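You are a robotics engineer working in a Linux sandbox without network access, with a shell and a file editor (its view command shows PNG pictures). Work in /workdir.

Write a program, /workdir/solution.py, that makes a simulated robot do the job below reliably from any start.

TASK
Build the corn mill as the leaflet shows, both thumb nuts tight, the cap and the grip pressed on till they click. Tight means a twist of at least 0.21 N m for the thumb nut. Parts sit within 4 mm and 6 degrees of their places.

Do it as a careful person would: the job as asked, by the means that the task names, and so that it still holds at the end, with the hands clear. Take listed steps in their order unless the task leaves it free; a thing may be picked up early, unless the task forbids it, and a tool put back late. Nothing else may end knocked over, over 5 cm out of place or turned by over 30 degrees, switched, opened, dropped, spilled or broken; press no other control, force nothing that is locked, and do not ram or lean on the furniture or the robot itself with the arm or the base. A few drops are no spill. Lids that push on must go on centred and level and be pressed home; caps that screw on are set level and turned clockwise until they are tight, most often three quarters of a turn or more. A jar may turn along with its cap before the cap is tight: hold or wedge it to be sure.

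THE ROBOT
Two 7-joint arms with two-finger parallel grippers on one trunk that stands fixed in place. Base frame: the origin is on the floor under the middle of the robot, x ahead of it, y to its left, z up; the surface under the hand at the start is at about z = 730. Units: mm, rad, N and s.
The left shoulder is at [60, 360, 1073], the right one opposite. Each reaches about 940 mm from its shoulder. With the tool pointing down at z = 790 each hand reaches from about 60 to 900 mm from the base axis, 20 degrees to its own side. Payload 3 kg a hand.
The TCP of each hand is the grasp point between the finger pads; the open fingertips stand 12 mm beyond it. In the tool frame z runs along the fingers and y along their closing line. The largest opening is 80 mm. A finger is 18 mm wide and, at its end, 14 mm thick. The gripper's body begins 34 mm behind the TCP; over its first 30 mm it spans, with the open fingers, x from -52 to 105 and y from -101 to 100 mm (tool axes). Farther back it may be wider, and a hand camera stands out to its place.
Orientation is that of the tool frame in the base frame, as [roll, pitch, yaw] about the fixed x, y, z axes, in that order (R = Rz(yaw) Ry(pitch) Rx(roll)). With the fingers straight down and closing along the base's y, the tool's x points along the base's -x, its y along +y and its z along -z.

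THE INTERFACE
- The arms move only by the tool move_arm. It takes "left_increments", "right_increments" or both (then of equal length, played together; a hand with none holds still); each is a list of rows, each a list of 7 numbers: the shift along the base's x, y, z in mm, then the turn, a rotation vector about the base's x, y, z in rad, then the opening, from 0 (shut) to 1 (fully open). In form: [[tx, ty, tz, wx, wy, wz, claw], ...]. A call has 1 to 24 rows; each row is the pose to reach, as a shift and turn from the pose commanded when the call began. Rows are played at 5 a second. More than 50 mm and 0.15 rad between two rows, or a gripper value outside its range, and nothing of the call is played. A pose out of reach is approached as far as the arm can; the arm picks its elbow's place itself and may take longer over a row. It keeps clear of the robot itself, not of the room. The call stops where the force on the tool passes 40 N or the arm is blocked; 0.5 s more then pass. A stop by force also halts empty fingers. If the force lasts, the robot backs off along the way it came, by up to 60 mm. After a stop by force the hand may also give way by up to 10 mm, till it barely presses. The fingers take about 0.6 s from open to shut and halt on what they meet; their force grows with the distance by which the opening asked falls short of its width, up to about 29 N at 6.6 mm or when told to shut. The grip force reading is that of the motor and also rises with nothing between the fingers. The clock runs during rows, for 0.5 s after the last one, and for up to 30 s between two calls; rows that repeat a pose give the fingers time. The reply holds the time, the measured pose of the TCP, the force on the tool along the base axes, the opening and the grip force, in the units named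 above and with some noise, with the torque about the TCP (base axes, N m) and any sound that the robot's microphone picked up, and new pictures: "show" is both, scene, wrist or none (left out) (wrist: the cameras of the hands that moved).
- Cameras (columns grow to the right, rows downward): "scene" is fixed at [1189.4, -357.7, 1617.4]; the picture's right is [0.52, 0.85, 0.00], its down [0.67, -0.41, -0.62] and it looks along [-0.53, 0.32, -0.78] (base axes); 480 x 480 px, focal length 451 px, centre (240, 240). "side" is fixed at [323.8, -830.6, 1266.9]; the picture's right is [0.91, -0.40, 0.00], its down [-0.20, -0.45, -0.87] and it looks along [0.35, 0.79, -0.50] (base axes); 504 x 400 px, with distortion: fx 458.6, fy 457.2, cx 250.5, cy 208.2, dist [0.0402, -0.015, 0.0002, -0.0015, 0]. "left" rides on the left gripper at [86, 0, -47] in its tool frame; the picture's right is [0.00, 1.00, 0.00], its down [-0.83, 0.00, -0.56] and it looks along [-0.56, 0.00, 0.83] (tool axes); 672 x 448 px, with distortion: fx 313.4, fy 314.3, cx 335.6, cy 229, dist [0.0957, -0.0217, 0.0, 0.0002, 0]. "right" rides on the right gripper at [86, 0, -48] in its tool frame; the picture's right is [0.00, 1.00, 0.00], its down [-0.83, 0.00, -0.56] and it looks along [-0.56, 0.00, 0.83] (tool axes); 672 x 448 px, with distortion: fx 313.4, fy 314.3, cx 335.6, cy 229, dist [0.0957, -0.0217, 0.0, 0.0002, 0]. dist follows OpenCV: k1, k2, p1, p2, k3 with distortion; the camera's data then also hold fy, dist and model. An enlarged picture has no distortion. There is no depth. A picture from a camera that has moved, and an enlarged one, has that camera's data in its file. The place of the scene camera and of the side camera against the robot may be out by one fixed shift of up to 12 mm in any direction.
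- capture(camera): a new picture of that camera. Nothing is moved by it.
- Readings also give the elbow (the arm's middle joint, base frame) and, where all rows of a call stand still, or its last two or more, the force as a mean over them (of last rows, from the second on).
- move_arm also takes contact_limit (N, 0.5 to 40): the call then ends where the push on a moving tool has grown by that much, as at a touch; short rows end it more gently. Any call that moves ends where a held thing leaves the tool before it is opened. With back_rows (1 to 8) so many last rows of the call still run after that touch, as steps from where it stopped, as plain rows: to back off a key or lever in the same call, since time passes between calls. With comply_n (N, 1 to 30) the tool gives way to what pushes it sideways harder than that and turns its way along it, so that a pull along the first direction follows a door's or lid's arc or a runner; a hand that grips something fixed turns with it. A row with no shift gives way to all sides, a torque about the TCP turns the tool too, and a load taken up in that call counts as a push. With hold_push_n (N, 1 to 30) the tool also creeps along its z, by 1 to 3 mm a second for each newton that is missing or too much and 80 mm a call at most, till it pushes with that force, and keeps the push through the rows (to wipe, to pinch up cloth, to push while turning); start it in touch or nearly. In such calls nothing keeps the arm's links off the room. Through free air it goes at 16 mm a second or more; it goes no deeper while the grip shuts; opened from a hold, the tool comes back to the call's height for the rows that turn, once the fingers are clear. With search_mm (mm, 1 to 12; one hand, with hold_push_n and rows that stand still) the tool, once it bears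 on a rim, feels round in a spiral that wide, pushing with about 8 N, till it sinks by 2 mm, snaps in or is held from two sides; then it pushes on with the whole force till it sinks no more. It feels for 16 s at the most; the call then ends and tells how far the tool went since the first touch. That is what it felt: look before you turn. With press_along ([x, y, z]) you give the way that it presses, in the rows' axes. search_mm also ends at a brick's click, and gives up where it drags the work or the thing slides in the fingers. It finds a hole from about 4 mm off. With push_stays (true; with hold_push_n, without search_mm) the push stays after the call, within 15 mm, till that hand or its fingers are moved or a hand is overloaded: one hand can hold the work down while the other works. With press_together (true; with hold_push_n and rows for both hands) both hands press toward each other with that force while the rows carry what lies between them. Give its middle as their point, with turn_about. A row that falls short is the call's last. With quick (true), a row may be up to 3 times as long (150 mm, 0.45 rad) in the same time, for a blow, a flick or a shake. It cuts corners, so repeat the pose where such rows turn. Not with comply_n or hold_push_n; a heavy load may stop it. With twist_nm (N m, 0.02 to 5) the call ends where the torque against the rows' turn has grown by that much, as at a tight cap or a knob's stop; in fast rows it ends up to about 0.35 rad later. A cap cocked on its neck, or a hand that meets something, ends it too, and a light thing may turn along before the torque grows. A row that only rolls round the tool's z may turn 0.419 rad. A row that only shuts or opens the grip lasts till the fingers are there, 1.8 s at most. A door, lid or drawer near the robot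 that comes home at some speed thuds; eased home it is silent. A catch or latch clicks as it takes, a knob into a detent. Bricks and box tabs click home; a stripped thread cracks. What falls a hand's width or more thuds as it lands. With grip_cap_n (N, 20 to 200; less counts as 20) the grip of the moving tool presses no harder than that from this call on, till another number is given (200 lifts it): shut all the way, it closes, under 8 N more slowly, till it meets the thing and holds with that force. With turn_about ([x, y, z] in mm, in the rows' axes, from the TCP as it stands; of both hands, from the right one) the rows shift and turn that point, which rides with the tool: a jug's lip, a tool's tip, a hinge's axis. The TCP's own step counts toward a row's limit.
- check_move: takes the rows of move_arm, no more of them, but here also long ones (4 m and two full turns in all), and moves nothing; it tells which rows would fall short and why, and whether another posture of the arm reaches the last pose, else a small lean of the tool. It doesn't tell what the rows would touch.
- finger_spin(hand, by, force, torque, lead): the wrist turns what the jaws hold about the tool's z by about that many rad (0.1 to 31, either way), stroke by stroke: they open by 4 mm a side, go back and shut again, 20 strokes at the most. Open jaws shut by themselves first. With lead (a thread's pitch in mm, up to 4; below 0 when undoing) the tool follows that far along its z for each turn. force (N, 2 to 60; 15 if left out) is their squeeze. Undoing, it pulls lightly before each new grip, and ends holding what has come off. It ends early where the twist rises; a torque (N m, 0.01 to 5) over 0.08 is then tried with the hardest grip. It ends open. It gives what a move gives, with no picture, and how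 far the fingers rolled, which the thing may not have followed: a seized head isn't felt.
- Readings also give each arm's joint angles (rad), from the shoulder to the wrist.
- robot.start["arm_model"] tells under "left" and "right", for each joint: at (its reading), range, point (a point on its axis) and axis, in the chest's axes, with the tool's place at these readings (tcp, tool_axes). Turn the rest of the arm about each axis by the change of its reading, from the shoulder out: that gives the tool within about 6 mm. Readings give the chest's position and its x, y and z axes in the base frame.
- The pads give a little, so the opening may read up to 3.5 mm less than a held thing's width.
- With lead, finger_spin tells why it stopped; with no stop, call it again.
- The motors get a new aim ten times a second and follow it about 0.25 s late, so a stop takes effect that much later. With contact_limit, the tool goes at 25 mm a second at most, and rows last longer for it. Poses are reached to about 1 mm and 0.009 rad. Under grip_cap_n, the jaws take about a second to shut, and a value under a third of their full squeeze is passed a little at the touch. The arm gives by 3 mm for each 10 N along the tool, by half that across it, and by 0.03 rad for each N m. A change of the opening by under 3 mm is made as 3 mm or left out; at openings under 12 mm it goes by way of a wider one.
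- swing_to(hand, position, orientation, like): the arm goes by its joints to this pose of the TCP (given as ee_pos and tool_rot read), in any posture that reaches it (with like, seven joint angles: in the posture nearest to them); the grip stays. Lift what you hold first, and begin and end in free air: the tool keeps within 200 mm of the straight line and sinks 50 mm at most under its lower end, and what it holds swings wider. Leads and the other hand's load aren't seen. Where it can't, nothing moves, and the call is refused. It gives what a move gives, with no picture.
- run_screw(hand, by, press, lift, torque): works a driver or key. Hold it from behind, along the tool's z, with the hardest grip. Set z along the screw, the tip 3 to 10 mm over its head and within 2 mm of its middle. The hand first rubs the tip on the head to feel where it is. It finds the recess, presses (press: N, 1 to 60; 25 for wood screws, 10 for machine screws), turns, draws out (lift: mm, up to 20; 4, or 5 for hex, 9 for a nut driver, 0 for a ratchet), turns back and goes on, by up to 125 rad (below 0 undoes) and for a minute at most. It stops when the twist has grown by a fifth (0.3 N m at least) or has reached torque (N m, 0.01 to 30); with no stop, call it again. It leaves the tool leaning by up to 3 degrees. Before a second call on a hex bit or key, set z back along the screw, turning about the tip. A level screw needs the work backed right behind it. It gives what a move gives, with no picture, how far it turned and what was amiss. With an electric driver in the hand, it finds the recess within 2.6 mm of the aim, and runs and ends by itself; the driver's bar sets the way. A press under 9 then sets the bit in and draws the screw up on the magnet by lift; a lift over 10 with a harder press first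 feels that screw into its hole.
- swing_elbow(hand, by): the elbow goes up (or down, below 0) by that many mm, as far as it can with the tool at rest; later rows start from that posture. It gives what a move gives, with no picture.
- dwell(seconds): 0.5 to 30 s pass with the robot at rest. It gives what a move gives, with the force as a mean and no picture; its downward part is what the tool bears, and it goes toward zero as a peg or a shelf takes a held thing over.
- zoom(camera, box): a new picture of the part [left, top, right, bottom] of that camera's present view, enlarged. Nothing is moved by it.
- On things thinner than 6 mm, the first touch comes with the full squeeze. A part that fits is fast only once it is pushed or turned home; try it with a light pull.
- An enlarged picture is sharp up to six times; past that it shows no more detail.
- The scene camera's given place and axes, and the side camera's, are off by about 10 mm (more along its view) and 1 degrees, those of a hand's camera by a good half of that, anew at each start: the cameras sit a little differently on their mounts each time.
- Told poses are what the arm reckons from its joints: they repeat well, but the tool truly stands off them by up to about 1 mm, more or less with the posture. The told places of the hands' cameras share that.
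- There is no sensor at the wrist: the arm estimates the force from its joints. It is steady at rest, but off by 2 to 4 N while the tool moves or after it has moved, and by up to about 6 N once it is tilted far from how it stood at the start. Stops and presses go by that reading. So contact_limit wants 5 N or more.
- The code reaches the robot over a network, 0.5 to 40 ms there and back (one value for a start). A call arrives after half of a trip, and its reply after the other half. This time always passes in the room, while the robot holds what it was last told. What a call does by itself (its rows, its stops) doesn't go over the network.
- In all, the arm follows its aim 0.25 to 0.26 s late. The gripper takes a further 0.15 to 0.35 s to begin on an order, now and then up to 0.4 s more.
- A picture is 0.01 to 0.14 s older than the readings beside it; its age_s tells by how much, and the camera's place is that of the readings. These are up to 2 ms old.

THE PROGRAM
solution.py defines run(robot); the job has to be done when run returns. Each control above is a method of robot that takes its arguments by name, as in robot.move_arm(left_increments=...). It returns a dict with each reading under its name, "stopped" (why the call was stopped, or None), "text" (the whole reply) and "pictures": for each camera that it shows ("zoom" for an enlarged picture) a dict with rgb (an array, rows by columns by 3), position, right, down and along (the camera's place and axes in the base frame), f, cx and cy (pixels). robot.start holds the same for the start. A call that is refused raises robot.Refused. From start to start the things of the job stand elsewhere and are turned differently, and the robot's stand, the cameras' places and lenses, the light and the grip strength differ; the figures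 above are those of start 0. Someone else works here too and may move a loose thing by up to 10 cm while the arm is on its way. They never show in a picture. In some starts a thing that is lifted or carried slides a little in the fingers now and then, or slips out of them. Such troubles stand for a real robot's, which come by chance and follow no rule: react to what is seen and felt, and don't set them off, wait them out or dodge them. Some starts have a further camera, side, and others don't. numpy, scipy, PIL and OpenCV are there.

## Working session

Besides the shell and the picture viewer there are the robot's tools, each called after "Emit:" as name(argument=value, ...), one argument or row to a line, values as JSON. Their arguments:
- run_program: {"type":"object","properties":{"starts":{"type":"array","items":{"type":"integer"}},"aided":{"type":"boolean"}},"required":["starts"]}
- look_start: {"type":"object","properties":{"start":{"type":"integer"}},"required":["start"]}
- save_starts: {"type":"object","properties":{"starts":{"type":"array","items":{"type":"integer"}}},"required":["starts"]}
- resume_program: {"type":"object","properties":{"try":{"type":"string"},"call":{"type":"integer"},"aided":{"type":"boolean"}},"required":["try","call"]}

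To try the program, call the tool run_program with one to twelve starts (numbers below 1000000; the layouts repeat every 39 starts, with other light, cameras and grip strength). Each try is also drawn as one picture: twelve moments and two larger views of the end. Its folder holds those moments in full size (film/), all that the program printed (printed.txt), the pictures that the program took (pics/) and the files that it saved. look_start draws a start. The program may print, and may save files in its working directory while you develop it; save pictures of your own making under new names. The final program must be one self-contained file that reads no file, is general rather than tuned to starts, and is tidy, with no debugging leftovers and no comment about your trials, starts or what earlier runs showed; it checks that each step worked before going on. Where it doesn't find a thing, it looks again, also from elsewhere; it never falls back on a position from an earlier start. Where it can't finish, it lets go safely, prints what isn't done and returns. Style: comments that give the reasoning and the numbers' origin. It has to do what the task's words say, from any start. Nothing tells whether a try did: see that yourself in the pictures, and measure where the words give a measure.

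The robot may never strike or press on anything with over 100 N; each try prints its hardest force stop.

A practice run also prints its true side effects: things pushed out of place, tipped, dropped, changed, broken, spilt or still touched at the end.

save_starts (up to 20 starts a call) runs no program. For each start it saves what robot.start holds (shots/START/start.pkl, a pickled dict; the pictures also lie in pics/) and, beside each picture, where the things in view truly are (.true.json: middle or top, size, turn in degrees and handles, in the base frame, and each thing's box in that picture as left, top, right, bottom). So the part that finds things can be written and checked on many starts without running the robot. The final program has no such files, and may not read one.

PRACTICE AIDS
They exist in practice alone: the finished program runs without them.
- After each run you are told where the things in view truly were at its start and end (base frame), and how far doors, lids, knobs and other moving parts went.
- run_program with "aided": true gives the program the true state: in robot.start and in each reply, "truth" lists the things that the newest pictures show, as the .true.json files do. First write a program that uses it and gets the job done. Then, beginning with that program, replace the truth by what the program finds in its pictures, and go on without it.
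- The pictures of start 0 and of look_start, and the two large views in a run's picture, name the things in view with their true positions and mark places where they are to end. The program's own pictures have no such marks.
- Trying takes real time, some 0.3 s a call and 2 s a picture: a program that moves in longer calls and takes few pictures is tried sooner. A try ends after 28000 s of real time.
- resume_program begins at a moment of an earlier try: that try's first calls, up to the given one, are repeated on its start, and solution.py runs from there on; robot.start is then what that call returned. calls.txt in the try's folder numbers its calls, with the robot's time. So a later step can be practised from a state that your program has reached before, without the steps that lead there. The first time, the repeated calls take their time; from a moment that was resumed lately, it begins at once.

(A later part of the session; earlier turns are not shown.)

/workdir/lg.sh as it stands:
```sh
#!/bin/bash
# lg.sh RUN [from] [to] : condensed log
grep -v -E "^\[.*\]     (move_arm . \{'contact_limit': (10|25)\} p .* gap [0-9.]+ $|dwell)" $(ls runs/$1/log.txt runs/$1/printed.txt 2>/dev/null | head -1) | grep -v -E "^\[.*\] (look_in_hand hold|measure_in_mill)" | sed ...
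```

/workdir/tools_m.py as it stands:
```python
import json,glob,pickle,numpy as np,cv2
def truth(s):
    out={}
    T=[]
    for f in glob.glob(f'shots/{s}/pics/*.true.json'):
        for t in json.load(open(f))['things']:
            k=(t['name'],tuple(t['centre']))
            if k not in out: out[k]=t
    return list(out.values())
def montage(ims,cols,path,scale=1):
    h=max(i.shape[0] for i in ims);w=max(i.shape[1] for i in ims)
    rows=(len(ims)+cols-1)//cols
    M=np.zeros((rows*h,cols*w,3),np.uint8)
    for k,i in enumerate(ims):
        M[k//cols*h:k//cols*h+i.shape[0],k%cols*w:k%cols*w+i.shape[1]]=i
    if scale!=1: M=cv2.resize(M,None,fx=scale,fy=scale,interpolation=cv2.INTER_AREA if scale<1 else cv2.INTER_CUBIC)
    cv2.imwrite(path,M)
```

```bash
cd /workdir; ls runs/035_start5 runs/035_start15 2>&1 | head; free -m; ./lg.sh 035_start7 1 700 | awk -F'[[ ]' '$2>=52 && $2<=150 || $2>=228 && $2<=270' | grep -v truth | cut -c1-170
```

```text
runs/035_start15:
fit_001.jpg
fit_002.jpg
fit_003.jpg
fit_004.jpg
fit_005.jpg
fit_006.jpg
fit_007.jpg
fit_008.jpg
fit_009.jpg
               total        used        free      shared  buff/cache   available
Mem:            3984         360        3358          13         498        3624
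Swap:              0           0           0
[52 165s] fit 2 calibrate_on_base base at [649.5 -26.2 742. ] tilt 0.0 d=[-0.09 -0.61 -0. ] r=[-0. -0. -0.] q 0.89 
[52 165s] calibrate_on_base [6.85 -2.59 11.36] [0.05 -0.81 -0.11]
[55 173s] find_front heading -90.1
[55 175s] MESS shaft (90, 0) shaft left cost 1.65 pick [638. 356. 868.] yaw -116 lean 90 place [585. 359. 802.] yaw -0 lean 0
[55 175s] ==== pick shaft left cost 1.65 pick [638. 356. 868.] yaw -116 lean 90 place [585. 359. 802.] yaw -0 lean 0
[59 189s] fit 3 refit shaft at [639.7 359.4 743. ] tilt 1.0 d=[0.7 -0.02 0.27] r=[-1. -0.1 0. ] q 0.84 
[59 189s] fit 4 lie shaft at [639.8 360. 743. ] tilt 0.8 d=[-1.32 -2.28 0.96] r=[-0.7 0.4 0. ] q 0.84 
[59 189s] fit 5 lie shaft at [561.2 371.3 747.7] tilt 89.7 d=[-0.06 -0.35 -0.31] r=[-0.1 -0.3 0.5] q 0.05 
[66 218s] move_arm l {'contact_limit': 7.0} p [584.9 358.5 802.6] F [0.2, -0.3, -0.2] gap 11.0 
[70 224s] fit 6 refit shaft at [706.1 351.4 811.3] tilt 105.1 d=[-3.84 -7.57 12.48] r=[0.9 -15. -2.4] q 0.58 
[70 224s] fit 7 lie shaft at [596.2 345.4 796.1] tilt 13.7 d=[-19.24 -3.28 3.55] r=[-1.6 13.6 0. ] q 0.61 
[70 224s] fit 8 lie shaft at [706.1 357.3 774.7] tilt 84.2 d=[4.22 4.34 -23.9 ] r=[-0.1 5.8 1. ] q 0.78 
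[70 224s] inspect shaft left t84
[70 226s] MESS cap (72, 0) cap right cost 2.98 pick [813. -221. 761.] yaw -100 lean 45 place [813. -227. 764.] yaw 90 lean 27
[70 226s] ==== pick cap right cost 2.98 pick [813. -221. 761.] yaw -100 lean 45 place [813. -227. 764.] yaw 90 lean 27
[74 235s] fit 9 refit cap at [813.1 -218.6 741.5] tilt 0.1 d=[-0.4 -0.09 -0.47] r=[-0. 0.1 0. ] q 1.00 
[82 270s] move_arm r {'contact_limit': 7.0} p [813.1 -227.4 764. ] F [1.8, 0.4, -0.1] gap 23.0 
[86 278s] fit 10 refit cap at [817. -232.1 761.9] tilt 41.3 d=[3.97 -21.72 6.38] r=[-31.6 -3.2 -11.6] q 0.59 
[86 278s] fit 11 lie cap at [818.1 -221.6 745.2] tilt 0.0 d=[-0.96 -2.75 3.19] r=[-0. -0. 0.] q 0.48 
[86 278s] fit 12 lie cap at [820.5 -221.6 745.8] tilt 17.2 d=[1.14 -1.5 0.45] r=[-9.9 -5.8 -1.4] q 0.60 
[86 278s] fit 13 lie cap at [818. -214.3 753.6] tilt 90.1 d=[0.43 0.07 -0.39] r=[0.1 0. 0.4] q 0.92 
[86 278s] inspect cap right t90
[86 281s] MESS cap (155, 0) cap right cost 3.76 pick [818. -227. 758.] yaw -90 lean 0 place [818. -229. 782.] yaw -90 lean 65
[86 281s] ==== pick cap right cost 3.76 pick [818. -227. 758.] yaw -90 lean 0 place [818. -229. 782.] yaw -90 lean 65
[89 290s] fit 14 refit cap at [817.8 -214.3 753.9] tilt 90.0 d=[-0.21 0.03 0.29] r=[0. -0. -0.] q 0.98 
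[94 308s] move_arm r {'contact_limit': 7.0} p [817.9 -228.5 782.1] F [-0.1, 0.6, 0.0] gap 22.8 
[98 317s] fit 15 refit cap at [821.8 -213.5 789.3] tilt 151.2 d=[3.88 5.94 -2.91] r=[-3.4 -4.9 2.3] q 0.11 
[98 317s] fit 16 lie cap at [808. -204.4 767.1] tilt 0.0 d=[0.1 -3.22 -4.57] r=[0. -0. -0.] q 0.51 
[98 317s] fit 17 lie cap at [808.7 -211.4 765.8] tilt 28.9 d=[-0.97 -15.93 -9.15] r=[-40.2 9.4 -2.8] q 0.40 
[98 317s] fit 18 lie cap at [801.3 -188.2 788. ] tilt 89.4 d=[-0.31 3.53 4.47] r=[-0.2 -0.6 9.9] q 0.57 
[98 317s] fit 19 lie cap at [806. -201.7 789.6] tilt 180.0 d=[0.09 -0.51 -0.1 ] r=[-0. 0. 0.] q 0.27 
[98 317s] inspect cap right t90
[98 317s] ==== MESSED
[100 324s] swing_to r {'hand': 'right'} p [579.6 -426.7 1079.4] F [-0.1, 0.5, 0.3] gap 59.8 
[127 384s] fit 20 follow_mill base at [649.5 -26. 741.8] tilt 0.0 d=[-0.03 0.21 -0.2 ] r=[-0. 0. 0.] q 0.77
[127 384s] follow_mill q 0.77 [649.49 -25.98 741.8 ]
[127 391s] find cap q0.71 [806. -227. 752.] t0
[127 539s] find shaft q0.74 [776. 29. 744.] t89
[127 539s] plan pan pan left cost 0.43 pick [519. 159. 764.] yaw -35 lean 0 place [583. -70. 783.] yaw -57 lean 0
[127 540s] plan bed bed left cost 0.35 pick [771. 194. 778.] yaw 4 lean 0 place [649. -26. 818.] yaw -42 lean 0
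[127 540s] plan hopper hopper right cost 0.22 pick [503. -208. 798.] yaw 13 lean 0 place [594. 2. 882.] yaw 63 lean 0
[127 540s] plan shaft NONE
[127 543s] plan bridge bridge left cost 1.56 pick [384. -26. 745.] yaw -90 lean 0 place [649. -26. 904.] yaw -90 lean 0
[127 543s] plan_room shaft bridge right cost 2.48 pick [783. -27. 766.] yaw 90 lean 5 place [384. -26. 746.] yaw 90 lean 5
[127 543s] ==== pick bridge right cost 2.48 pick [783. -27. 766.] yaw 90 lean 5 place [384. -26. 746.] yaw 90 lean 5
[129 564s] fit 21 refit bridge at [784.6 -26.1 749.5] tilt 1.9 d=[0.62 0.82 -0.26] r=[0.1 -1.9 0.2] q 0.97 
[129 564s] fit 22 refit bridge at [784.4 -26.1 749.5] tilt 0.2 d=[-0.02 0.01 -0. ] r=[0.1 -0. 0. ] q 0.96 
[134 583s] fit 23 look_in_hand bridge at [383.8 -25.9 755. ] tilt 0.2 d=[0.25 0.33 0.05] r=[-0.2 0. -0.4] q 0.97 
[136 586s] move_arm r {'contact_limit': 7.0} p [383.9 -26.6 745.7] F [-0.4, -0.9, -1.7] gap 32.0 stopped in row 1 (right hand): TOUCH
[138 589s] plan shaft NONE
[138 590s] plan shaft shaft right cost 3.30 pick [412. 166. 751.] yaw 135 lean 36 place [647. -28. 924.] yaw 48 lean 54
[138 590s] plan_room shaft shaft left cost 3.81 pick [776. 83. 756.] yaw -89 lean 1 place [416. 162. 759.] yaw -45 lean 0
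[138 590s] ==== pick shaft left cost 3.81 pick [776. 83. 756.] yaw -89 lean 1 place [416. 162. 759.] yaw -45 lean 0
[141 599s] fit 24 refit shaft at [777.1 -41.8 742.4] tilt 88.9 d=[0. 0. 0.] r=[0. 0. 0.] q 0.00 
[141 599s] fit 25 lie shaft at [765.7 37.4 742. ] tilt 2.8 d=[-1.56 -0.22 0.04] r=[-0.1 2.8 -0. ] q 0.14 
[141 599s] fit 26 lie shaft at [781.1 -35.8 748.1] tilt 90.1 d=[1.02 0.02 0.09] r=[-0.1 -0. 0.9] q 0.01 
[141 599s] Trouble: the shaft is not where it was
[144 606s] ==== take_stock shaft
[230 995s] move_arm r {'contact_limit': 7.0} p [594.4 4.5 881.9] F [-3.9, -0.5, 4.2] gap 2.2 
[230 995s] lower foot h 83.6 off [-0.49 0.85]
[233 1003s] fit 51 measure_in_mill hopper at [649.5 -26.2 826.1] tilt 0.1 d=[0.5 -0.43 0.48] r=[-0.1 0.1 0. ] q 0.90 
[236 1012s] fit 52 refit shaft at [913.2 98.9 736. ] tilt 87.9 d=[11.52 -0.44 0.35] r=[-0.1 -0.4 6.3] q 0.80 
[236 1012s] fit 53 lie shaft at [921. 160.7 731.1] tilt 12.2 d=[7.98 2.49 1.07] r=[1.6 -12.1 -0. ] q 0.41 
[236 1012s] fit 54 lie shaft at [912.2 99.4 734.4] tilt 88.5 d=[1.6 0.07 -1.56] r=[1.4 -0.4 0.6] q 0.50 
[236 1012s] inspect shaft left t88
[236 1012s] plan shaft NONE
[236 1012s] plan_room shaft NONE
[236 1012s] Trouble: there is no way to take the shaft
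[239 1019s] ==== take_stock shaft
[266 1074s] fit 55 follow_mill base at [649. -26. 742.2] tilt 0.0 d=[-0.57 -0.02 0.6 ] r=[0. 0. 0.] q 0.65 
[266 1074s] follow_mill q 0.65 [649.02 -26.01 742.19]
[269 1093s] fit 56 refit shaft at [913.8 100. 732.6] tilt 86.8 d=[0.69 1.03 -3.39] r=[1.1 -0.2 0.4] q 0.81 
[269 1093s] fit 57 lie shaft at [922.2 159.6 730. ] tilt 0.2 d=[0.7 0.13 0. ] r=[0. -0.2 -0. ] q 0.24 
[269 1093s] fit 58 lie shaft at [917.4 101.5 727.4] tilt 83.3 d=[2.79 4.07 -8.58] r=[6.6 -1.1 1.8] q 0.67 
[269 1093s] inspect shaft left t87
[269 1093s] plan shaft NONE
[269 1093s] plan_room shaft NONE
[269 1093s] Trouble: there is no way to take the shaft
```

View /workdir/runs/035_start7/film.png

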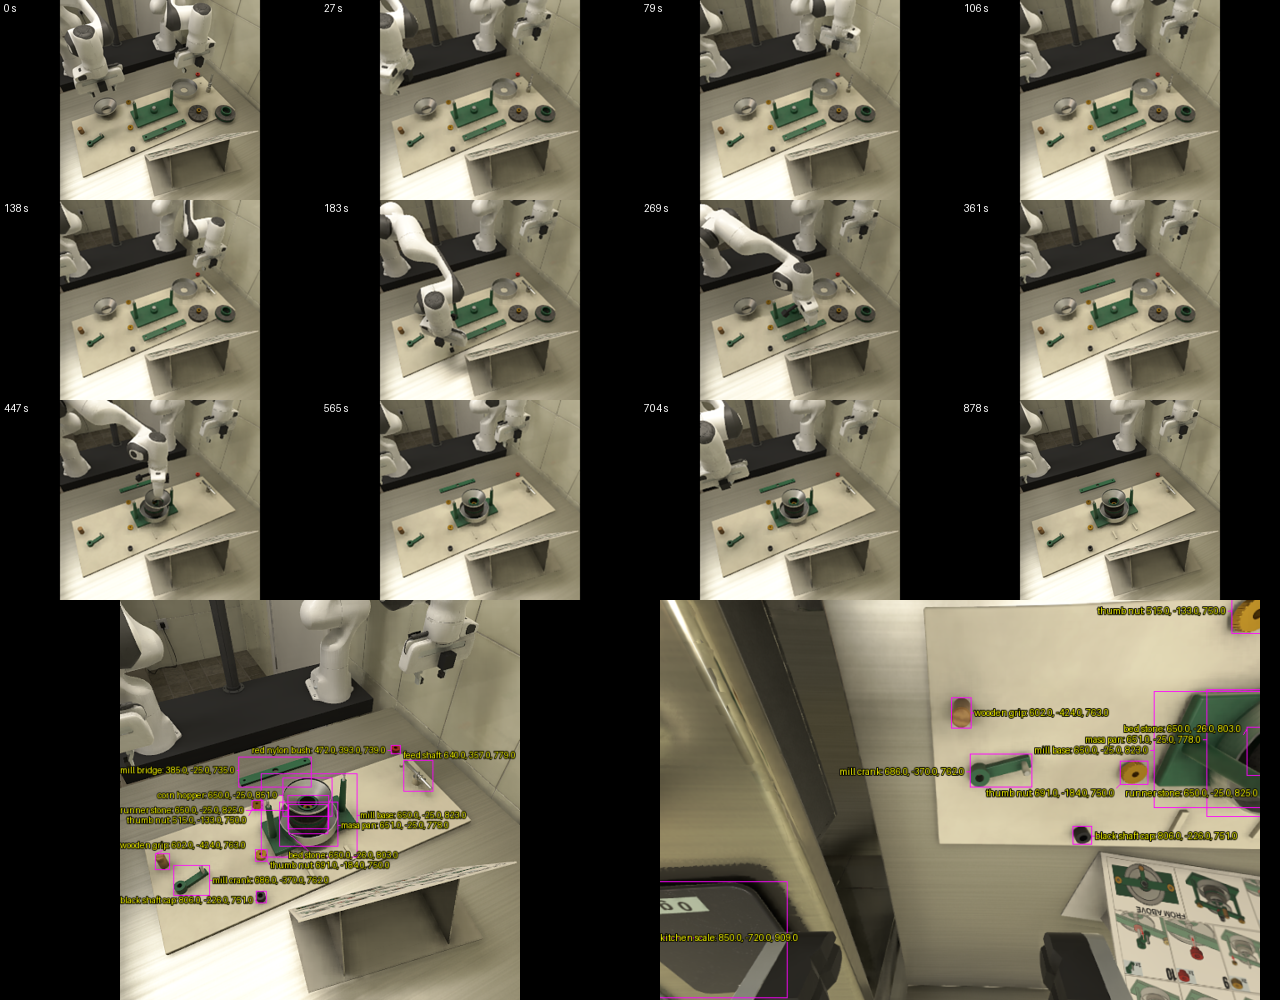

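```bash
cd /workdir && for s in 5 15 20; do echo "=== $s"; ./lg.sh 035_start$s 1 900 | awk -F'[[ ]' '$2>=55' | grep -E "MESS|==== |Trouble|find |inspect|plan_room|truth.*(hopper|shaft|bush|nut|crank)" | grep -v "find nut2 q0.00" | cut -c1-150 | head -60; tail -1 runs/035_start$s/log.txt | cut -c1-100; done
```

```text
=== 5
[63 225s] TROUBLE in inspect the hopper is not where it was
[66 229s] ==== take_stock hopper
[93 464s] find hopper q0.46 [792. 87. 771.] t54
[93 468s] MESS bush (60, 0) bush left cost 2.66 pick [483. 355. 767.] yaw -38 lean 36 place [477. 362. 767.] yaw 135 lean 24
[93 468s] ==== pick bush left cost 2.66 pick [483. 355. 767.] yaw -38 lean 36 place [477. 362. 767.] yaw 135 lean 24
[109 529s] inspect bush left t59
[109 536s] MESS bush (128, 0) bush left cost 4.10 pick [476. 351. 767.] yaw 154 lean 17 place [482. 334. 808.] yaw -90 lean 52
[109 536s] ==== pick bush left cost 4.10 pick [476. 351. 767.] yaw 154 lean 17 place [482. 334. 808.] yaw -90 lean 52
[123 582s] inspect bush left t20
[123 582s] ==== MESSED
[152 647s] find bush q0.71 [482. 335. 751.] t0
[152 791s] find hopper q0.45 [784. 31. 784.] t51
[152 791s] truth corn hopper [459.0, -254.0, 781.0] 66
[152 791s] truth feed shaft [590.0, 360.0, 812.0] 0
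[152 791s] truth red nylon bush [482.0, 334.0, 751.0] 180
[152 791s] truth mill crank [480.0, -110.0, 762.0] 0
[152 791s] truth thumb nut [660.0, -215.0, 750.0] 0
[152 791s] truth thumb nut [648.0, -362.0, 750.0] 0
[152 791s] truth black shaft cap [735.0, -225.0, 751.0] 0
[152 799s] plan_room bridge bridge right cost 6.69 pick [736. -65. 764.] yaw 90 lean 12 place [371. -65. 745.] yaw 90 lean 12
[152 799s] ==== pick bridge right cost 6.69 pick [736. -65. 764.] yaw 90 lean 12 place [371. -65. 745.] yaw 90 lean 12
[163 845s] ==== pick pan left cost 0.39 pick [419. 163. 764.] yaw -43 lean 0 place [521. -28. 783.] yaw -87 lean 0
[180 900s] ==== pick bed left cost 0.33 pick [721. 196. 778.] yaw -36 lean 0 place [601. -25. 818.] yaw -43 lean 0
[195 940s] ==== pick runner left cost 0.31 pick [763. 367. 778.] yaw 7 lean 0 place [601. -25. 840.] yaw -39 lean 0
[213 991s] TROUBLE in inspect the hopper is not where it was
[213 991s] Trouble: the hopper is not where it was
[217 1000s] ==== take_stock hopper
[244 1057s] find bush q0.61 [480. 335. 747.] t49
[244 1057s] find bush q0.61 [480. 335. 747.] t49 2.6s
=== 15
[66 237s] inspect nut1 right t0
[66 252s] MESS nut1 (128, 0) NONE
[66 255s] MESS crank (90, 0) crank right cost 4.03 pick [522. -234. 771.] yaw 116 lean 24 place [521. -235. 773.] yaw 135 lean 66
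[66 255s] ==== pick crank right cost 4.03 pick [522. -234. 771.] yaw 116 lean 24 place [521. -235. 773.] yaw 135 lean 66
[79 306s] inspect crank right t90
[79 306s] ==== MESSED
[108 386s] find crank q0.68 [551. -219. 754.] t90
[108 388s] find nut1 q0.78 [741. -190. 750.] t0
[108 388s] truth corn hopper [751.0, -431.0, 767.0] 0
[108 388s] truth feed shaft [640.0, 360.0, 812.0] 0
[108 388s] truth red nylon bush [466.0, 293.0, 739.0] 0
[108 388s] truth mill crank [552.0, -218.0, 754.0] 90
[108 388s] truth thumb nut [743.0, -189.0, 750.0] 0
[108 388s] truth thumb nut [622.0, -463.0, 750.0] 0
[108 388s] truth black shaft cap [647.0, -188.0, 751.0] 0
[108 394s] plan_room bridge bridge right cost 2.43 pick [783. -26. 766.] yaw 90 lean 5 place [453. -26. 746.] yaw 90 lean 5
[108 394s] ==== pick bridge right cost 2.43 pick [783. -26. 766.] yaw 90 lean 5 place [453. -26. 746.] yaw 90 lean 5
[119 435s] plan_room crank crank right cost 5.51 pick [517. -235. 760.] yaw 133 lean 36 place [419. -281. 768.] yaw 90 lean 37
[119 435s] ==== pick crank right cost 5.51 pick [517. -235. 760.] yaw 133 lean 36 place [419. -281. 768.] yaw 90 lean 37
[136 497s] inspect crank right t0
[136 499s] ==== pick pan left cost 0.43 pick [561. 158. 764.] yaw -22 lean 0 place [580. -66. 783.] yaw -60 lean 0
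[153 543s] ==== pick bed left cost 0.33 pick [769. 194. 778.] yaw -15 lean 0 place [649. -26. 818.] yaw -43 lean 0
[168 580s] ==== pick runner left cost 0.40 pick [836. 363. 778.] yaw -4 lean 0 place [649. -26. 840.] yaw -52 lean 0
[184 623s] ==== pick hopper right cost 0.23 pick [751. -370. 798.] yaw -1 lean 0 place [592. -3. 882.] yaw 68 lean 0
[187 632s] Trouble: the hopper is not where it was
[190 637s] ==== take_stock hopper
[217 710s] find hopper q0.76 [736. -338. 767.] t0
[217 710s] ==== pick hopper right cost 0.27 pick [732. -276. 798.] yaw 3 lean 0 place [609. 21. 882.] yaw 40 lean 0
[235 767s] ==== pick shaft left cost 0.35 pick [639. 359. 870.] yaw 7 lean 1 place [649. -26. 922.] yaw -35 lean 0
[252 815s] ==== pick bridge left cost 1.87 pick [454. -26. 745.] yaw -90 lean 0 place [649. -26. 904.] yaw -90 lean 0
[267 855s] ==== pick nut1 right cost 1.31 pick [741. -190. 758.] yaw 106 lean 0 place [648. 82. 914.] yaw 40 lean 0
[311 1248s]     finger_spin r {'hand': 'right', 'by': 2, 'force': 60, 'torque': 0.32, 'lead': 1.25} 
=== 20
[68 227s] inspect hopper right t54
[68 230s] MESS shaft (90, 0) shaft left cost 1.65 pick [588. 406. 867.] yaw -116 lean 90 place [536. 410. 802.] yaw -0 lean 0
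[68 230s] ==== pick shaft left cost 1.65 pick [588. 406. 867.] yaw -116 lean 90 place [536. 410. 802.] yaw -0 lean 0
[85 280s] inspect shaft left t89
[85 282s] MESS bush (60, 0) bush right cost 1.85 pick [410. 346. 754.] yaw -173 lean 45 place [401. 347. 756.] yaw -0 lean 15
[85 282s] ==== pick bush right cost 1.85 pick [410. 346. 754.] yaw -173 lean 45 place [401. 347. 756.] yaw -0 lean 15
[102 336s] inspect bush right t59
[102 336s] ==== MESSED
[132 399s] find bush q0.45 [411. 356. 742.] t55
[132 413s] find hopper q0.79 [466. -198. 782.] t54
[132 528s] find shaft q0.49 [794. 90. 744.] t92
[132 528s] truth corn hopper [466.0, -198.0, 782.0] 54
[132 528s] truth feed shaft [593.0, 407.0, 779.0] 89
[132 528s] truth red nylon bush [413.0, 355.0, 743.0] 59
[132 528s] truth mill crank [644.0, -354.0, 762.0] 0
[132 528s] truth thumb nut [579.0, -157.0, 750.0] 0
[132 528s] truth thumb nut [740.0, -343.0, 750.0] 0
[132 528s] truth black shaft cap [753.0, -164.0, 751.0] 0
[132 531s] plan_room shaft bridge right cost 1.53 pick [735. 24. 763.] yaw 90 lean 0 place [405. 74. 743.] yaw 90 lean 0
[132 531s] ==== pick bridge right cost 1.53 pick [735. 24. 763.] yaw 90 lean 0 place [405. 74. 743.] yaw 90 lean 0
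[143 582s] plan_room shaft NONE
[146 589s] inspect shaft left t8
[146 591s] ==== pick pan left cost 0.43 pick [500. 207. 764.] yaw -39 lean 0 place [531. -16. 783.] yaw -60 lean 0
[162 651s] ==== pick bed left cost 0.33 pick [720. 245. 778.] yaw -16 lean 0 place [600. 24. 818.] yaw -46 lean 0
[180 695s] inspect runner left t11
[180 695s] ==== pick runner left cost 0.90 pick [798. 462. 777.] yaw 43 lean 3 place [599. 25. 842.] yaw -56 lean 12
[202 766s] inspect hopper right t54
[202 766s] ==== pick hopper right cost 0.98 pick [461. -167. 843.] yaw 58 lean 54 place [547. 56. 882.] yaw 58 lean 0
[223 820s] inspect shaft right t3
[223 820s] ==== pick shaft left cost 0.48 pick [791. 107. 870.] yaw -8 lean 3 place [600. 24. 922.] yaw -32 lean 0
[227 830s] Trouble: the shaft is not where it was
[230 833s] ==== take_stock shaft
[257 1003s] find shaft q0.51 [854. -56. 731.] t85
[260 1034s] inspect shaft left t96
[260 1034s] plan_room shaft NONE
[260 1034s] Trouble: there is no way to take the shaft
[263 1040s] ==== take_stock shaft
[293 1112s] inspect shaft left t86
[293 1113s] plan_room shaft NONE
[293 1113s] Trouble: there is no way to take the shaft
[296 1120s] ==== take_stock shaft
[296 1120s] ==== take_stock shaft
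```

```bash
cd /workdir && for s in 17 23; do echo "=== $s"; ./lg.sh 035_start$s 1 900 | awk -F'[[ ]' '$2>=55' | grep -E "MESS|==== |Trouble|find |inspect|truth.*(pan|cap|nut|crank)" | cut -c1-150 | head -75; tail -1 runs/035_start$s/log.txt | cut -c1-100; done
```

```text
=== 17
[55 201s] MESS pan (120, 0) pan left cost 4.13 pick [440. 174. 767.] yaw -56 lean 24 place [430. 199. 839.] yaw -97 lean 97
[55 201s] ==== pick pan left cost 4.13 pick [440. 174. 767.] yaw -56 lean 24 place [430. 199. 839.] yaw -97 lean 97
[69 255s] TROUBLE in inspect the pan is not where it was
[72 261s] ==== take_stock pan
[99 319s] find bush q0.00 NONE
[99 369s] find pan q0.54 [453. 350. 762.] t173
[99 374s] MESS nut2 (60, 0) nut2 right cost 2.38 pick [736. -193. 761.] yaw -74 lean 36 place [735. -199. 766.] yaw 90 lean 24
[99 374s] ==== pick nut2 right cost 2.38 pick [736. -193. 761.] yaw -74 lean 36 place [735. -199. 766.] yaw 90 lean 24
[112 434s] inspect nut2 right t0
[112 434s] ==== MESSED
[141 502s] find bush q0.00 NONE
[141 503s] find nut2 q0.70 [735. -179. 750.] t0
[141 515s] find pan q0.62 [454. 351. 759.] t170
[141 515s] truth masa pan [454.0, 350.0, 760.0] 9
[141 515s] truth mill crank [799.0, -395.0, 762.0] 0
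[141 515s] truth thumb nut [735.0, -179.0, 750.0] 0
[141 515s] truth thumb nut [532.0, -150.0, 750.0] 0
[141 515s] truth black shaft cap [809.0, -231.0, 751.0] 0
[141 516s] ==== pick bridge right cost 2.65 pick [784. -27. 765.] yaw 90 lean 5 place [420. 25. 746.] yaw 90 lean 5
[155 566s] inspect pan left t171
[155 568s] ==== pick pan left cost 6.06 pick [490. 312. 781.] yaw -142 lean 36 place [477. 223. 815.] yaw -135 lean 61
[161 590s] Trouble: the fingers closed to 2.8 mm on the pan
[166 602s] ==== take_stock pan
[194 662s] find bush q0.00 NONE
[194 669s] find pan q0.63 [433. 370. 759.] t171
[197 691s] inspect pan left t172
[197 695s] ==== pick pan left cost 7.12 pick [447. 418. 784.] yaw 174 lean 42 place [403. 291. 828.] yaw -139 lean 63
[205 722s] Trouble: the fingers closed to 3.9 mm on the pan
[210 737s] ==== take_stock pan
[237 801s] find bush q0.00 NONE
[240 819s] TROUBLE in inspect the pan is not where it was
[240 819s] Trouble: the pan is not where it was
[243 826s] ==== take_stock pan
[270 875s] find bush q0.00 NONE
[270 878s] find pan q0.56 [431. 344. 756.] t0
[270 878s] ==== pick pan left cost 0.36 pick [410. 267. 761.] yaw -15 lean 0 place [584. -68. 783.] yaw -57 lean 0
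[273 895s] ==== pick pan left cost 0.52 pick [463. 271. 757.] yaw 25 lean 8 place [584. -68. 783.] yaw -57 lean 0
[288 955s] ==== pick bed left cost 0.33 pick [771. 195. 779.] yaw -34 lean 0 place [651. -25. 818.] yaw -42 lean 0
[303 994s] ==== pick runner left cost 0.33 pick [748. 341. 779.] yaw 36 lean 0 place [650. -24. 840.] yaw -43 lean 0
[318 1041s] ==== pick hopper right cost 0.21 pick [489. -206. 798.] yaw 13 lean 0 place [595. 3. 882.] yaw 64 lean 0
[335 1084s] ==== pick shaft left cost 0.33 pick [641. 361. 871.] yaw 5 lean 0 place [650. -25. 922.] yaw -29 lean 0
[351 1130s] ==== pick bridge left cost 1.48 pick [421. 24. 746.] yaw -90 lean 0 place [651. -25. 904.] yaw -90 lean 0
[366 1921s] ==== pick nut1 right cost 0.58 pick [532. -151. 758.] yaw 17 lean 0 place [651. 83. 915.] yaw 46 lean 0
[408 2258s] ==== pick nut2 right cost 1.40 pick [735. -179. 758.] yaw 109 lean 0 place [651. -133. 915.] yaw 45 lean 0
[455 2570s] Trouble: the bush is not found
[458 2575s] ==== take_stock bush
[485 2627s] find bush q0.83 [435. 420. 739.] t0
[485 2628s] ==== pick bush left cost 1.44 pick [435. 420. 751.] yaw 59 lean 0 place [649. -25. 904.] yaw -93 lean 0
[505 2682s] ==== pick crank right cost 3.28 pick [824. -408. 759.] yaw -24 lean 12 place [649. -25. 919.] yaw -0 lean 12
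[510 2700s] Trouble: the fingers closed to 0.0 mm on the crank
[513 2706s] ==== take_stock crank
[540 2770s] find crank q0.70 [762. -332. 762.] t0
[540 2770s] ==== pick crank right cost 0.93 pick [732. -315. 768.] yaw 15 lean 0 place [455. -291. 756.] yaw -45 lean 0
[551 2816s] ==== pick crank right cost 1.28 pick [455. -355. 746.] yaw 90 lean 0 place [650. -25. 917.] yaw 180 lean 0
[568 2861s] ==== pick cap right cost 1.29 pick [809. -232. 758.] yaw -21 lean 0 place [649. -25. 942.] yaw 26 lean 0
[592 2934s] ==== pick grip right cost 0.41 pick [826. -296. 774.] yaw -0 lean 0 place [585. -25. 950.] yaw 22 lean 0
[613 3004s] end 16:52:33
=== 23
[55 196s] MESS crank (-90, 0) crank left cost 3.66 pick [498. -23. 771.] yaw -97 lean 24 place [501. -11. 773.] yaw -135 lean 66
[55 196s] ==== pick crank left cost 3.66 pick [498. -23. 771.] yaw -97 lean 24 place [501. -11. 773.] yaw -135 lean 66
[75 252s] inspect crank right t90
[75 256s] MESS cap (72, 0) cap right cost 3.05 pick [795. -142. 761.] yaw -95 lean 45 place [795. -147. 764.] yaw 90 lean 27
[75 256s] ==== pick cap right cost 3.05 pick [795. -142. 761.] yaw -95 lean 45 place [795. -147. 764.] yaw 90 lean 27
[90 308s] inspect cap right t90
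[90 313s] MESS nut2 (60, 0) nut2 right cost 2.38 pick [823. -301. 761.] yaw 152 lean 36 place [820. -308. 766.] yaw 45 lean 24
[90 313s] ==== pick nut2 right cost 2.38 pick [823. -301. 761.] yaw 152 lean 36 place [820. -308. 766.] yaw 45 lean 24
[98 337s] ==== take_stock nut2
[125 398s] find nut2 q0.78 [779. -249. 750.] t0
[125 413s] MESS nut2 (128, 0) NONE
[125 413s] ==== MESSED
[153 507s] find crank q0.64 [532. -29. 755.] t90
[153 508s] find nut2 q0.73 [779. -249. 750.] t0
[153 509s] find cap q0.57 [785. -142. 753.] t0
[153 509s] truth masa pan [526.0, 278.0, 759.0] 0
[153 509s] truth mill crank [531.0, -27.0, 754.0] 90
[153 509s] truth thumb nut [632.0, -137.0, 750.0] 0
[153 509s] truth thumb nut [778.0, -248.0, 750.0] 0
[153 509s] truth black shaft cap [785.0, -142.0, 754.0] 90
[153 513s] ==== pick bridge left cost 2.50 pick [785. 23. 766.] yaw -90 lean 5 place [385. 24. 746.] yaw -90 lean 5
[165 557s] ==== pick crank left cost 3.86 pick [500. -11. 757.] yaw -134 lean 45 place [395. -249. 765.] yaw -45 lean 28
[182 615s] inspect crank right t0
[182 616s] ==== pick pan left cost 0.37 pick [476. 215. 764.] yaw -38 lean 0 place [585. -22. 783.] yaw -55 lean 0
[199 672s] ==== pick bed left cost 0.35 pick [710. 241. 778.] yaw 8 lean 0 place [650. 24. 818.] yaw -39 lean 0
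[214 712s] ==== pick runner left cost 0.38 pick [814. 444. 778.] yaw 44 lean 0 place [649. 24. 840.] yaw -47 lean 0
[230 756s] ==== pick hopper right cost 0.22 pick [576. -210. 798.] yaw 20 lean 0 place [596. 55. 882.] yaw 60 lean 0
[246 800s] ==== pick shaft left cost 0.33 pick [640. 409. 870.] yaw -1 lean 0 place [651. 25. 922.] yaw -35 lean 0
[262 843s] ==== pick bridge right cost 1.60 pick [385. 24. 745.] yaw 90 lean 0 place [649. 24. 904.] yaw 90 lean 0
[279 878s] ==== pick nut1 right cost 2.08 pick [632. -140. 761.] yaw 67 lean 24 place [649. 131. 917.] yaw 52 lean 24
[326 1940s] ==== pick nut2 right cost 0.63 pick [779. -249. 758.] yaw 8 lean 0 place [650. -84. 915.] yaw 49 lean 0
[365 2269s] ==== pick bush left cost 1.20 pick [555. 409. 764.] yaw 4 lean 0 place [651. 24. 904.] yaw -94 lean 0
[386 2326s] ==== pick crank right cost 0.98 pick [441. -204. 745.] yaw 48 lean 0 place [650. 24. 917.] yaw 0 lean 0
[402 2370s] ==== pick cap right cost 1.15 pick [785. -142. 760.] yaw 12 lean 0 place [651. 24. 942.] yaw 27 lean 0
[406 2380s] inspect cap right t90
[406 2380s] ==== pick cap right cost 3.95 pick [785. -154. 759.] yaw -90 lean 36 place [655. 20. 946.] yaw 132 lean 54
[435 2478s] ==== pick grip right cost 0.28 pick [715. -320. 774.] yaw 7 lean 0 place [586. 24. 950.] yaw 31 lean 0
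[476 2593s] end 16:45:42
```

```bash
cd /workdir && ./lg.sh 035_start17 1 900 | awk -F'[[ ]' '$2>=66 && $2<=275' | grep -E "fit .* pan" | cut -c1-150; python3 fm.py 035_start7 2 0.7 8 52 >/dev/null; cp m1.png m2.png; cat fm.py
```

```text
[69 255s] fit 4 refit pan at [508.6 232.5 830.7] tilt 120.6 d=[1.78 0.37 -1.45] r=[0.6 1.2 -2.1] q 0.10
[69 255s] fit 5 lie pan at [514.9 210.8 742.1] tilt 0.0 d=[-0.93 -0.61 0.06] r=[-0. -0. -0.] q 0.06 
[69 255s] fit 6 lie pan at [502.5 205.4 764.3] tilt 16.3 d=[-1.67 -2.61 6.24] r=[-5. 10.9 -1.5] q 0.09 
[69 255s] fit 7 lie pan at [512.3 209.7 776. ] tilt 180.0 d=[-0.53 -0.21 0.04] r=[-0. -0. 0.] q 0.09 
[69 255s] fit 8 lie pan at [511.6 211.2 789.4] tilt 172.4 d=[2.26 0.76 4.12] r=[5.3 -6.4 -89.3] q 0.12 
[155 566s] fit 18 refit pan at [451.9 349.2 775.2] tilt 171.5 d=[0.1 0.51 -0.6 ] r=[-1.7 1. -0.1] q 0.61 
[155 566s] fit 19 lie pan at [458.7 356.7 743. ] tilt 0.0 d=[0.09 0.02 0.97] r=[0. -0. -0.] q 0.32 
[155 566s] fit 20 lie pan at [454.9 347.6 750.1] tilt 14.9 d=[0.57 1.67 -2.53] r=[1.9 1.2 0.5] q 0.40 
[155 566s] fit 21 lie pan at [457.3 358.6 775.3] tilt 180.0 d=[0.13 0.35 -0.73] r=[0. -0. 0.] q 0.31 
[155 566s] fit 22 lie pan at [451.8 349.1 776.2] tilt 170.6 d=[-0.15 0.31 -1.21] r=[-0.6 -0.1 -0.1] q 0.66 
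[159 582s] fit 23 refit pan at [450.6 348.5 776.5] tilt 170.3 d=[-1.12 -0.3 0.06] r=[0.1 -0.2 0. ] q 0.66 
[159 582s] fit 24 lie pan at [463.8 360.1 741.5] tilt 0.0 d=[0.94 0.55 -0.48] r=[-0. -0. -0.] q 0.27 
[159 582s] fit 25 lie pan at [449.5 361.7 751.5] tilt 15.4 d=[-0.42 8.04 -6.49] r=[-6.1 -9.9 -1.4] q 0.33 
[159 583s] fit 26 lie pan at [455.6 354.8 775.3] tilt 180.0 d=[-1.34 -0.29 -0.68] r=[-0. -0. -0.] q 0.21 
[159 583s] fit 27 lie pan at [450.6 348.5 776.5] tilt 170.3 d=[-1.05 -0.25 -0.86] r=[-0. 0.1 0. ] q 0.67 
[197 690s] fit 29 refit pan at [432. 368.2 774.3] tilt 172.1 d=[0.02 0.76 -1.27] r=[-0.9 -0. -0.1] q 0.63
[197 690s] fit 30 lie pan at [435.7 373.8 742.1] tilt 0.0 d=[0.79 -0.24 0.11] r=[0. -0. -0.] q 0.35 
[197 691s] fit 31 lie pan at [434.3 368.8 745.9] tilt 12.2 d=[4.75 -6.89 -7.44] r=[-10.6 -13.9 -1.2] q 0.46 
[197 691s] fit 32 lie pan at [433.5 369.6 775.6] tilt 180.0 d=[0.16 0.1 -0.39] r=[0. -0. -0.] q 0.32 
[197 691s] fit 33 lie pan at [432. 368. 775.3] tilt 171.4 d=[0.23 0.85 -2.04] r=[-1.1 0.4 -0.1] q 0.64 
[202 711s] fit 34 refit pan at [430.7 368.2 776. ] tilt 171.3 d=[-1.24 -0.01 1.63] r=[0.9 -0.1 -0. ] q 0.69 
[202 711s] fit 35 lie pan at [436.2 379.1 741.9] tilt 0.0 d=[-0.26 0.14 -0.12] r=[0. -0. 0.] q 0.23 
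[202 711s] fit 36 lie pan at [428.5 379.7 752.7] tilt 15.8 d=[-1.9 0.06 0.07] r=[-0. 0.4 0.1] q 0.34 
[202 711s] fit 37 lie pan at [425.8 365.2 777.4] tilt 180.0 d=[1.39 1.18 1.36] r=[0. 0. 0.] q 0.25 
[202 711s] fit 38 lie pan at [436.3 364.4 777.4] tilt 170.6 d=[-1.3 1.19 0.02] r=[-0.1 0.5 0.1] q 0.45 
[240 819s] fit 40 refit pan at [431.9 369.5 775.7] tilt 174.2 d=[1.14 1.37 -0.24] r=[-1.8 2.6 0.2] q 0.19 
[240 819s] fit 41 lie pan at [428.7 360.8 739.7] tilt 0.0 d=[0.96 -0.47 -2.27] r=[-0. 0. 0.] q 0.23 
[240 819s] fit 42 lie pan at [433. 362.2 751.7] tilt 15.8 d=[-7.51 -3.44 -0.98] r=[7. -10.4 1.7] q 0.27 
[240 819s] fit 43 lie pan at [438.5 374.9 776.2] tilt 180.0 d=[0.29 0.14 0.19] r=[-0. 0. -0.] q 0.19 
[240 819s] fit 44 lie pan at [438.9 368.8 779.6] tilt 169.8 d=[14.05 -2.52 2.22] r=[19. -12.8 -177.6] q 0.24 
[273 894s] fit 46 refit pan at [431.2 344.8 740.8] tilt 7.8 d=[0.44 0.68 1.32] r=[6.4 -4.5 0.1] q 0.89 
[273 895s] fit 47 refit pan at [430.4 344.2 740.2] tilt 0.0 d=[0.48 1.35 -0.45] r=[0. -0. 0.] q 0.43 
[275 899s] fit 48 refit pan at [431.5 344.9 740.6] tilt 7.8 d=[0.24 0.18 -0.2 ] r=[-0. -0. -0.] q 0.90 
[275 899s] fit 49 refit pan at [435.8 348.7 743.3] tilt 0.0 d=[5.66 5.69 2.81] r=[0. -0. 0.] q 0.42 
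import sys
from tools_m import *
d=sorted(glob.glob('runs/'+sys.argv[1]+'*'))[-1]
ids=[]
for a in sys.argv[4:]:
    if '-' in a and a[0].isdigit(): x,y=a.split('-'); ids+=list(range(int(x),int(y)+1))
    else: ids.append(int(a) if a.isdigit() else a)
ims=[cv2.imread(d+('/fit_%03d.jpg'%i if isinstance(i,int) else '/'+i)) for i in ids]
montage([i for i in ims if i is not None],int(sys.argv[2]),'m1.png',float(sys.argv[3]))
```

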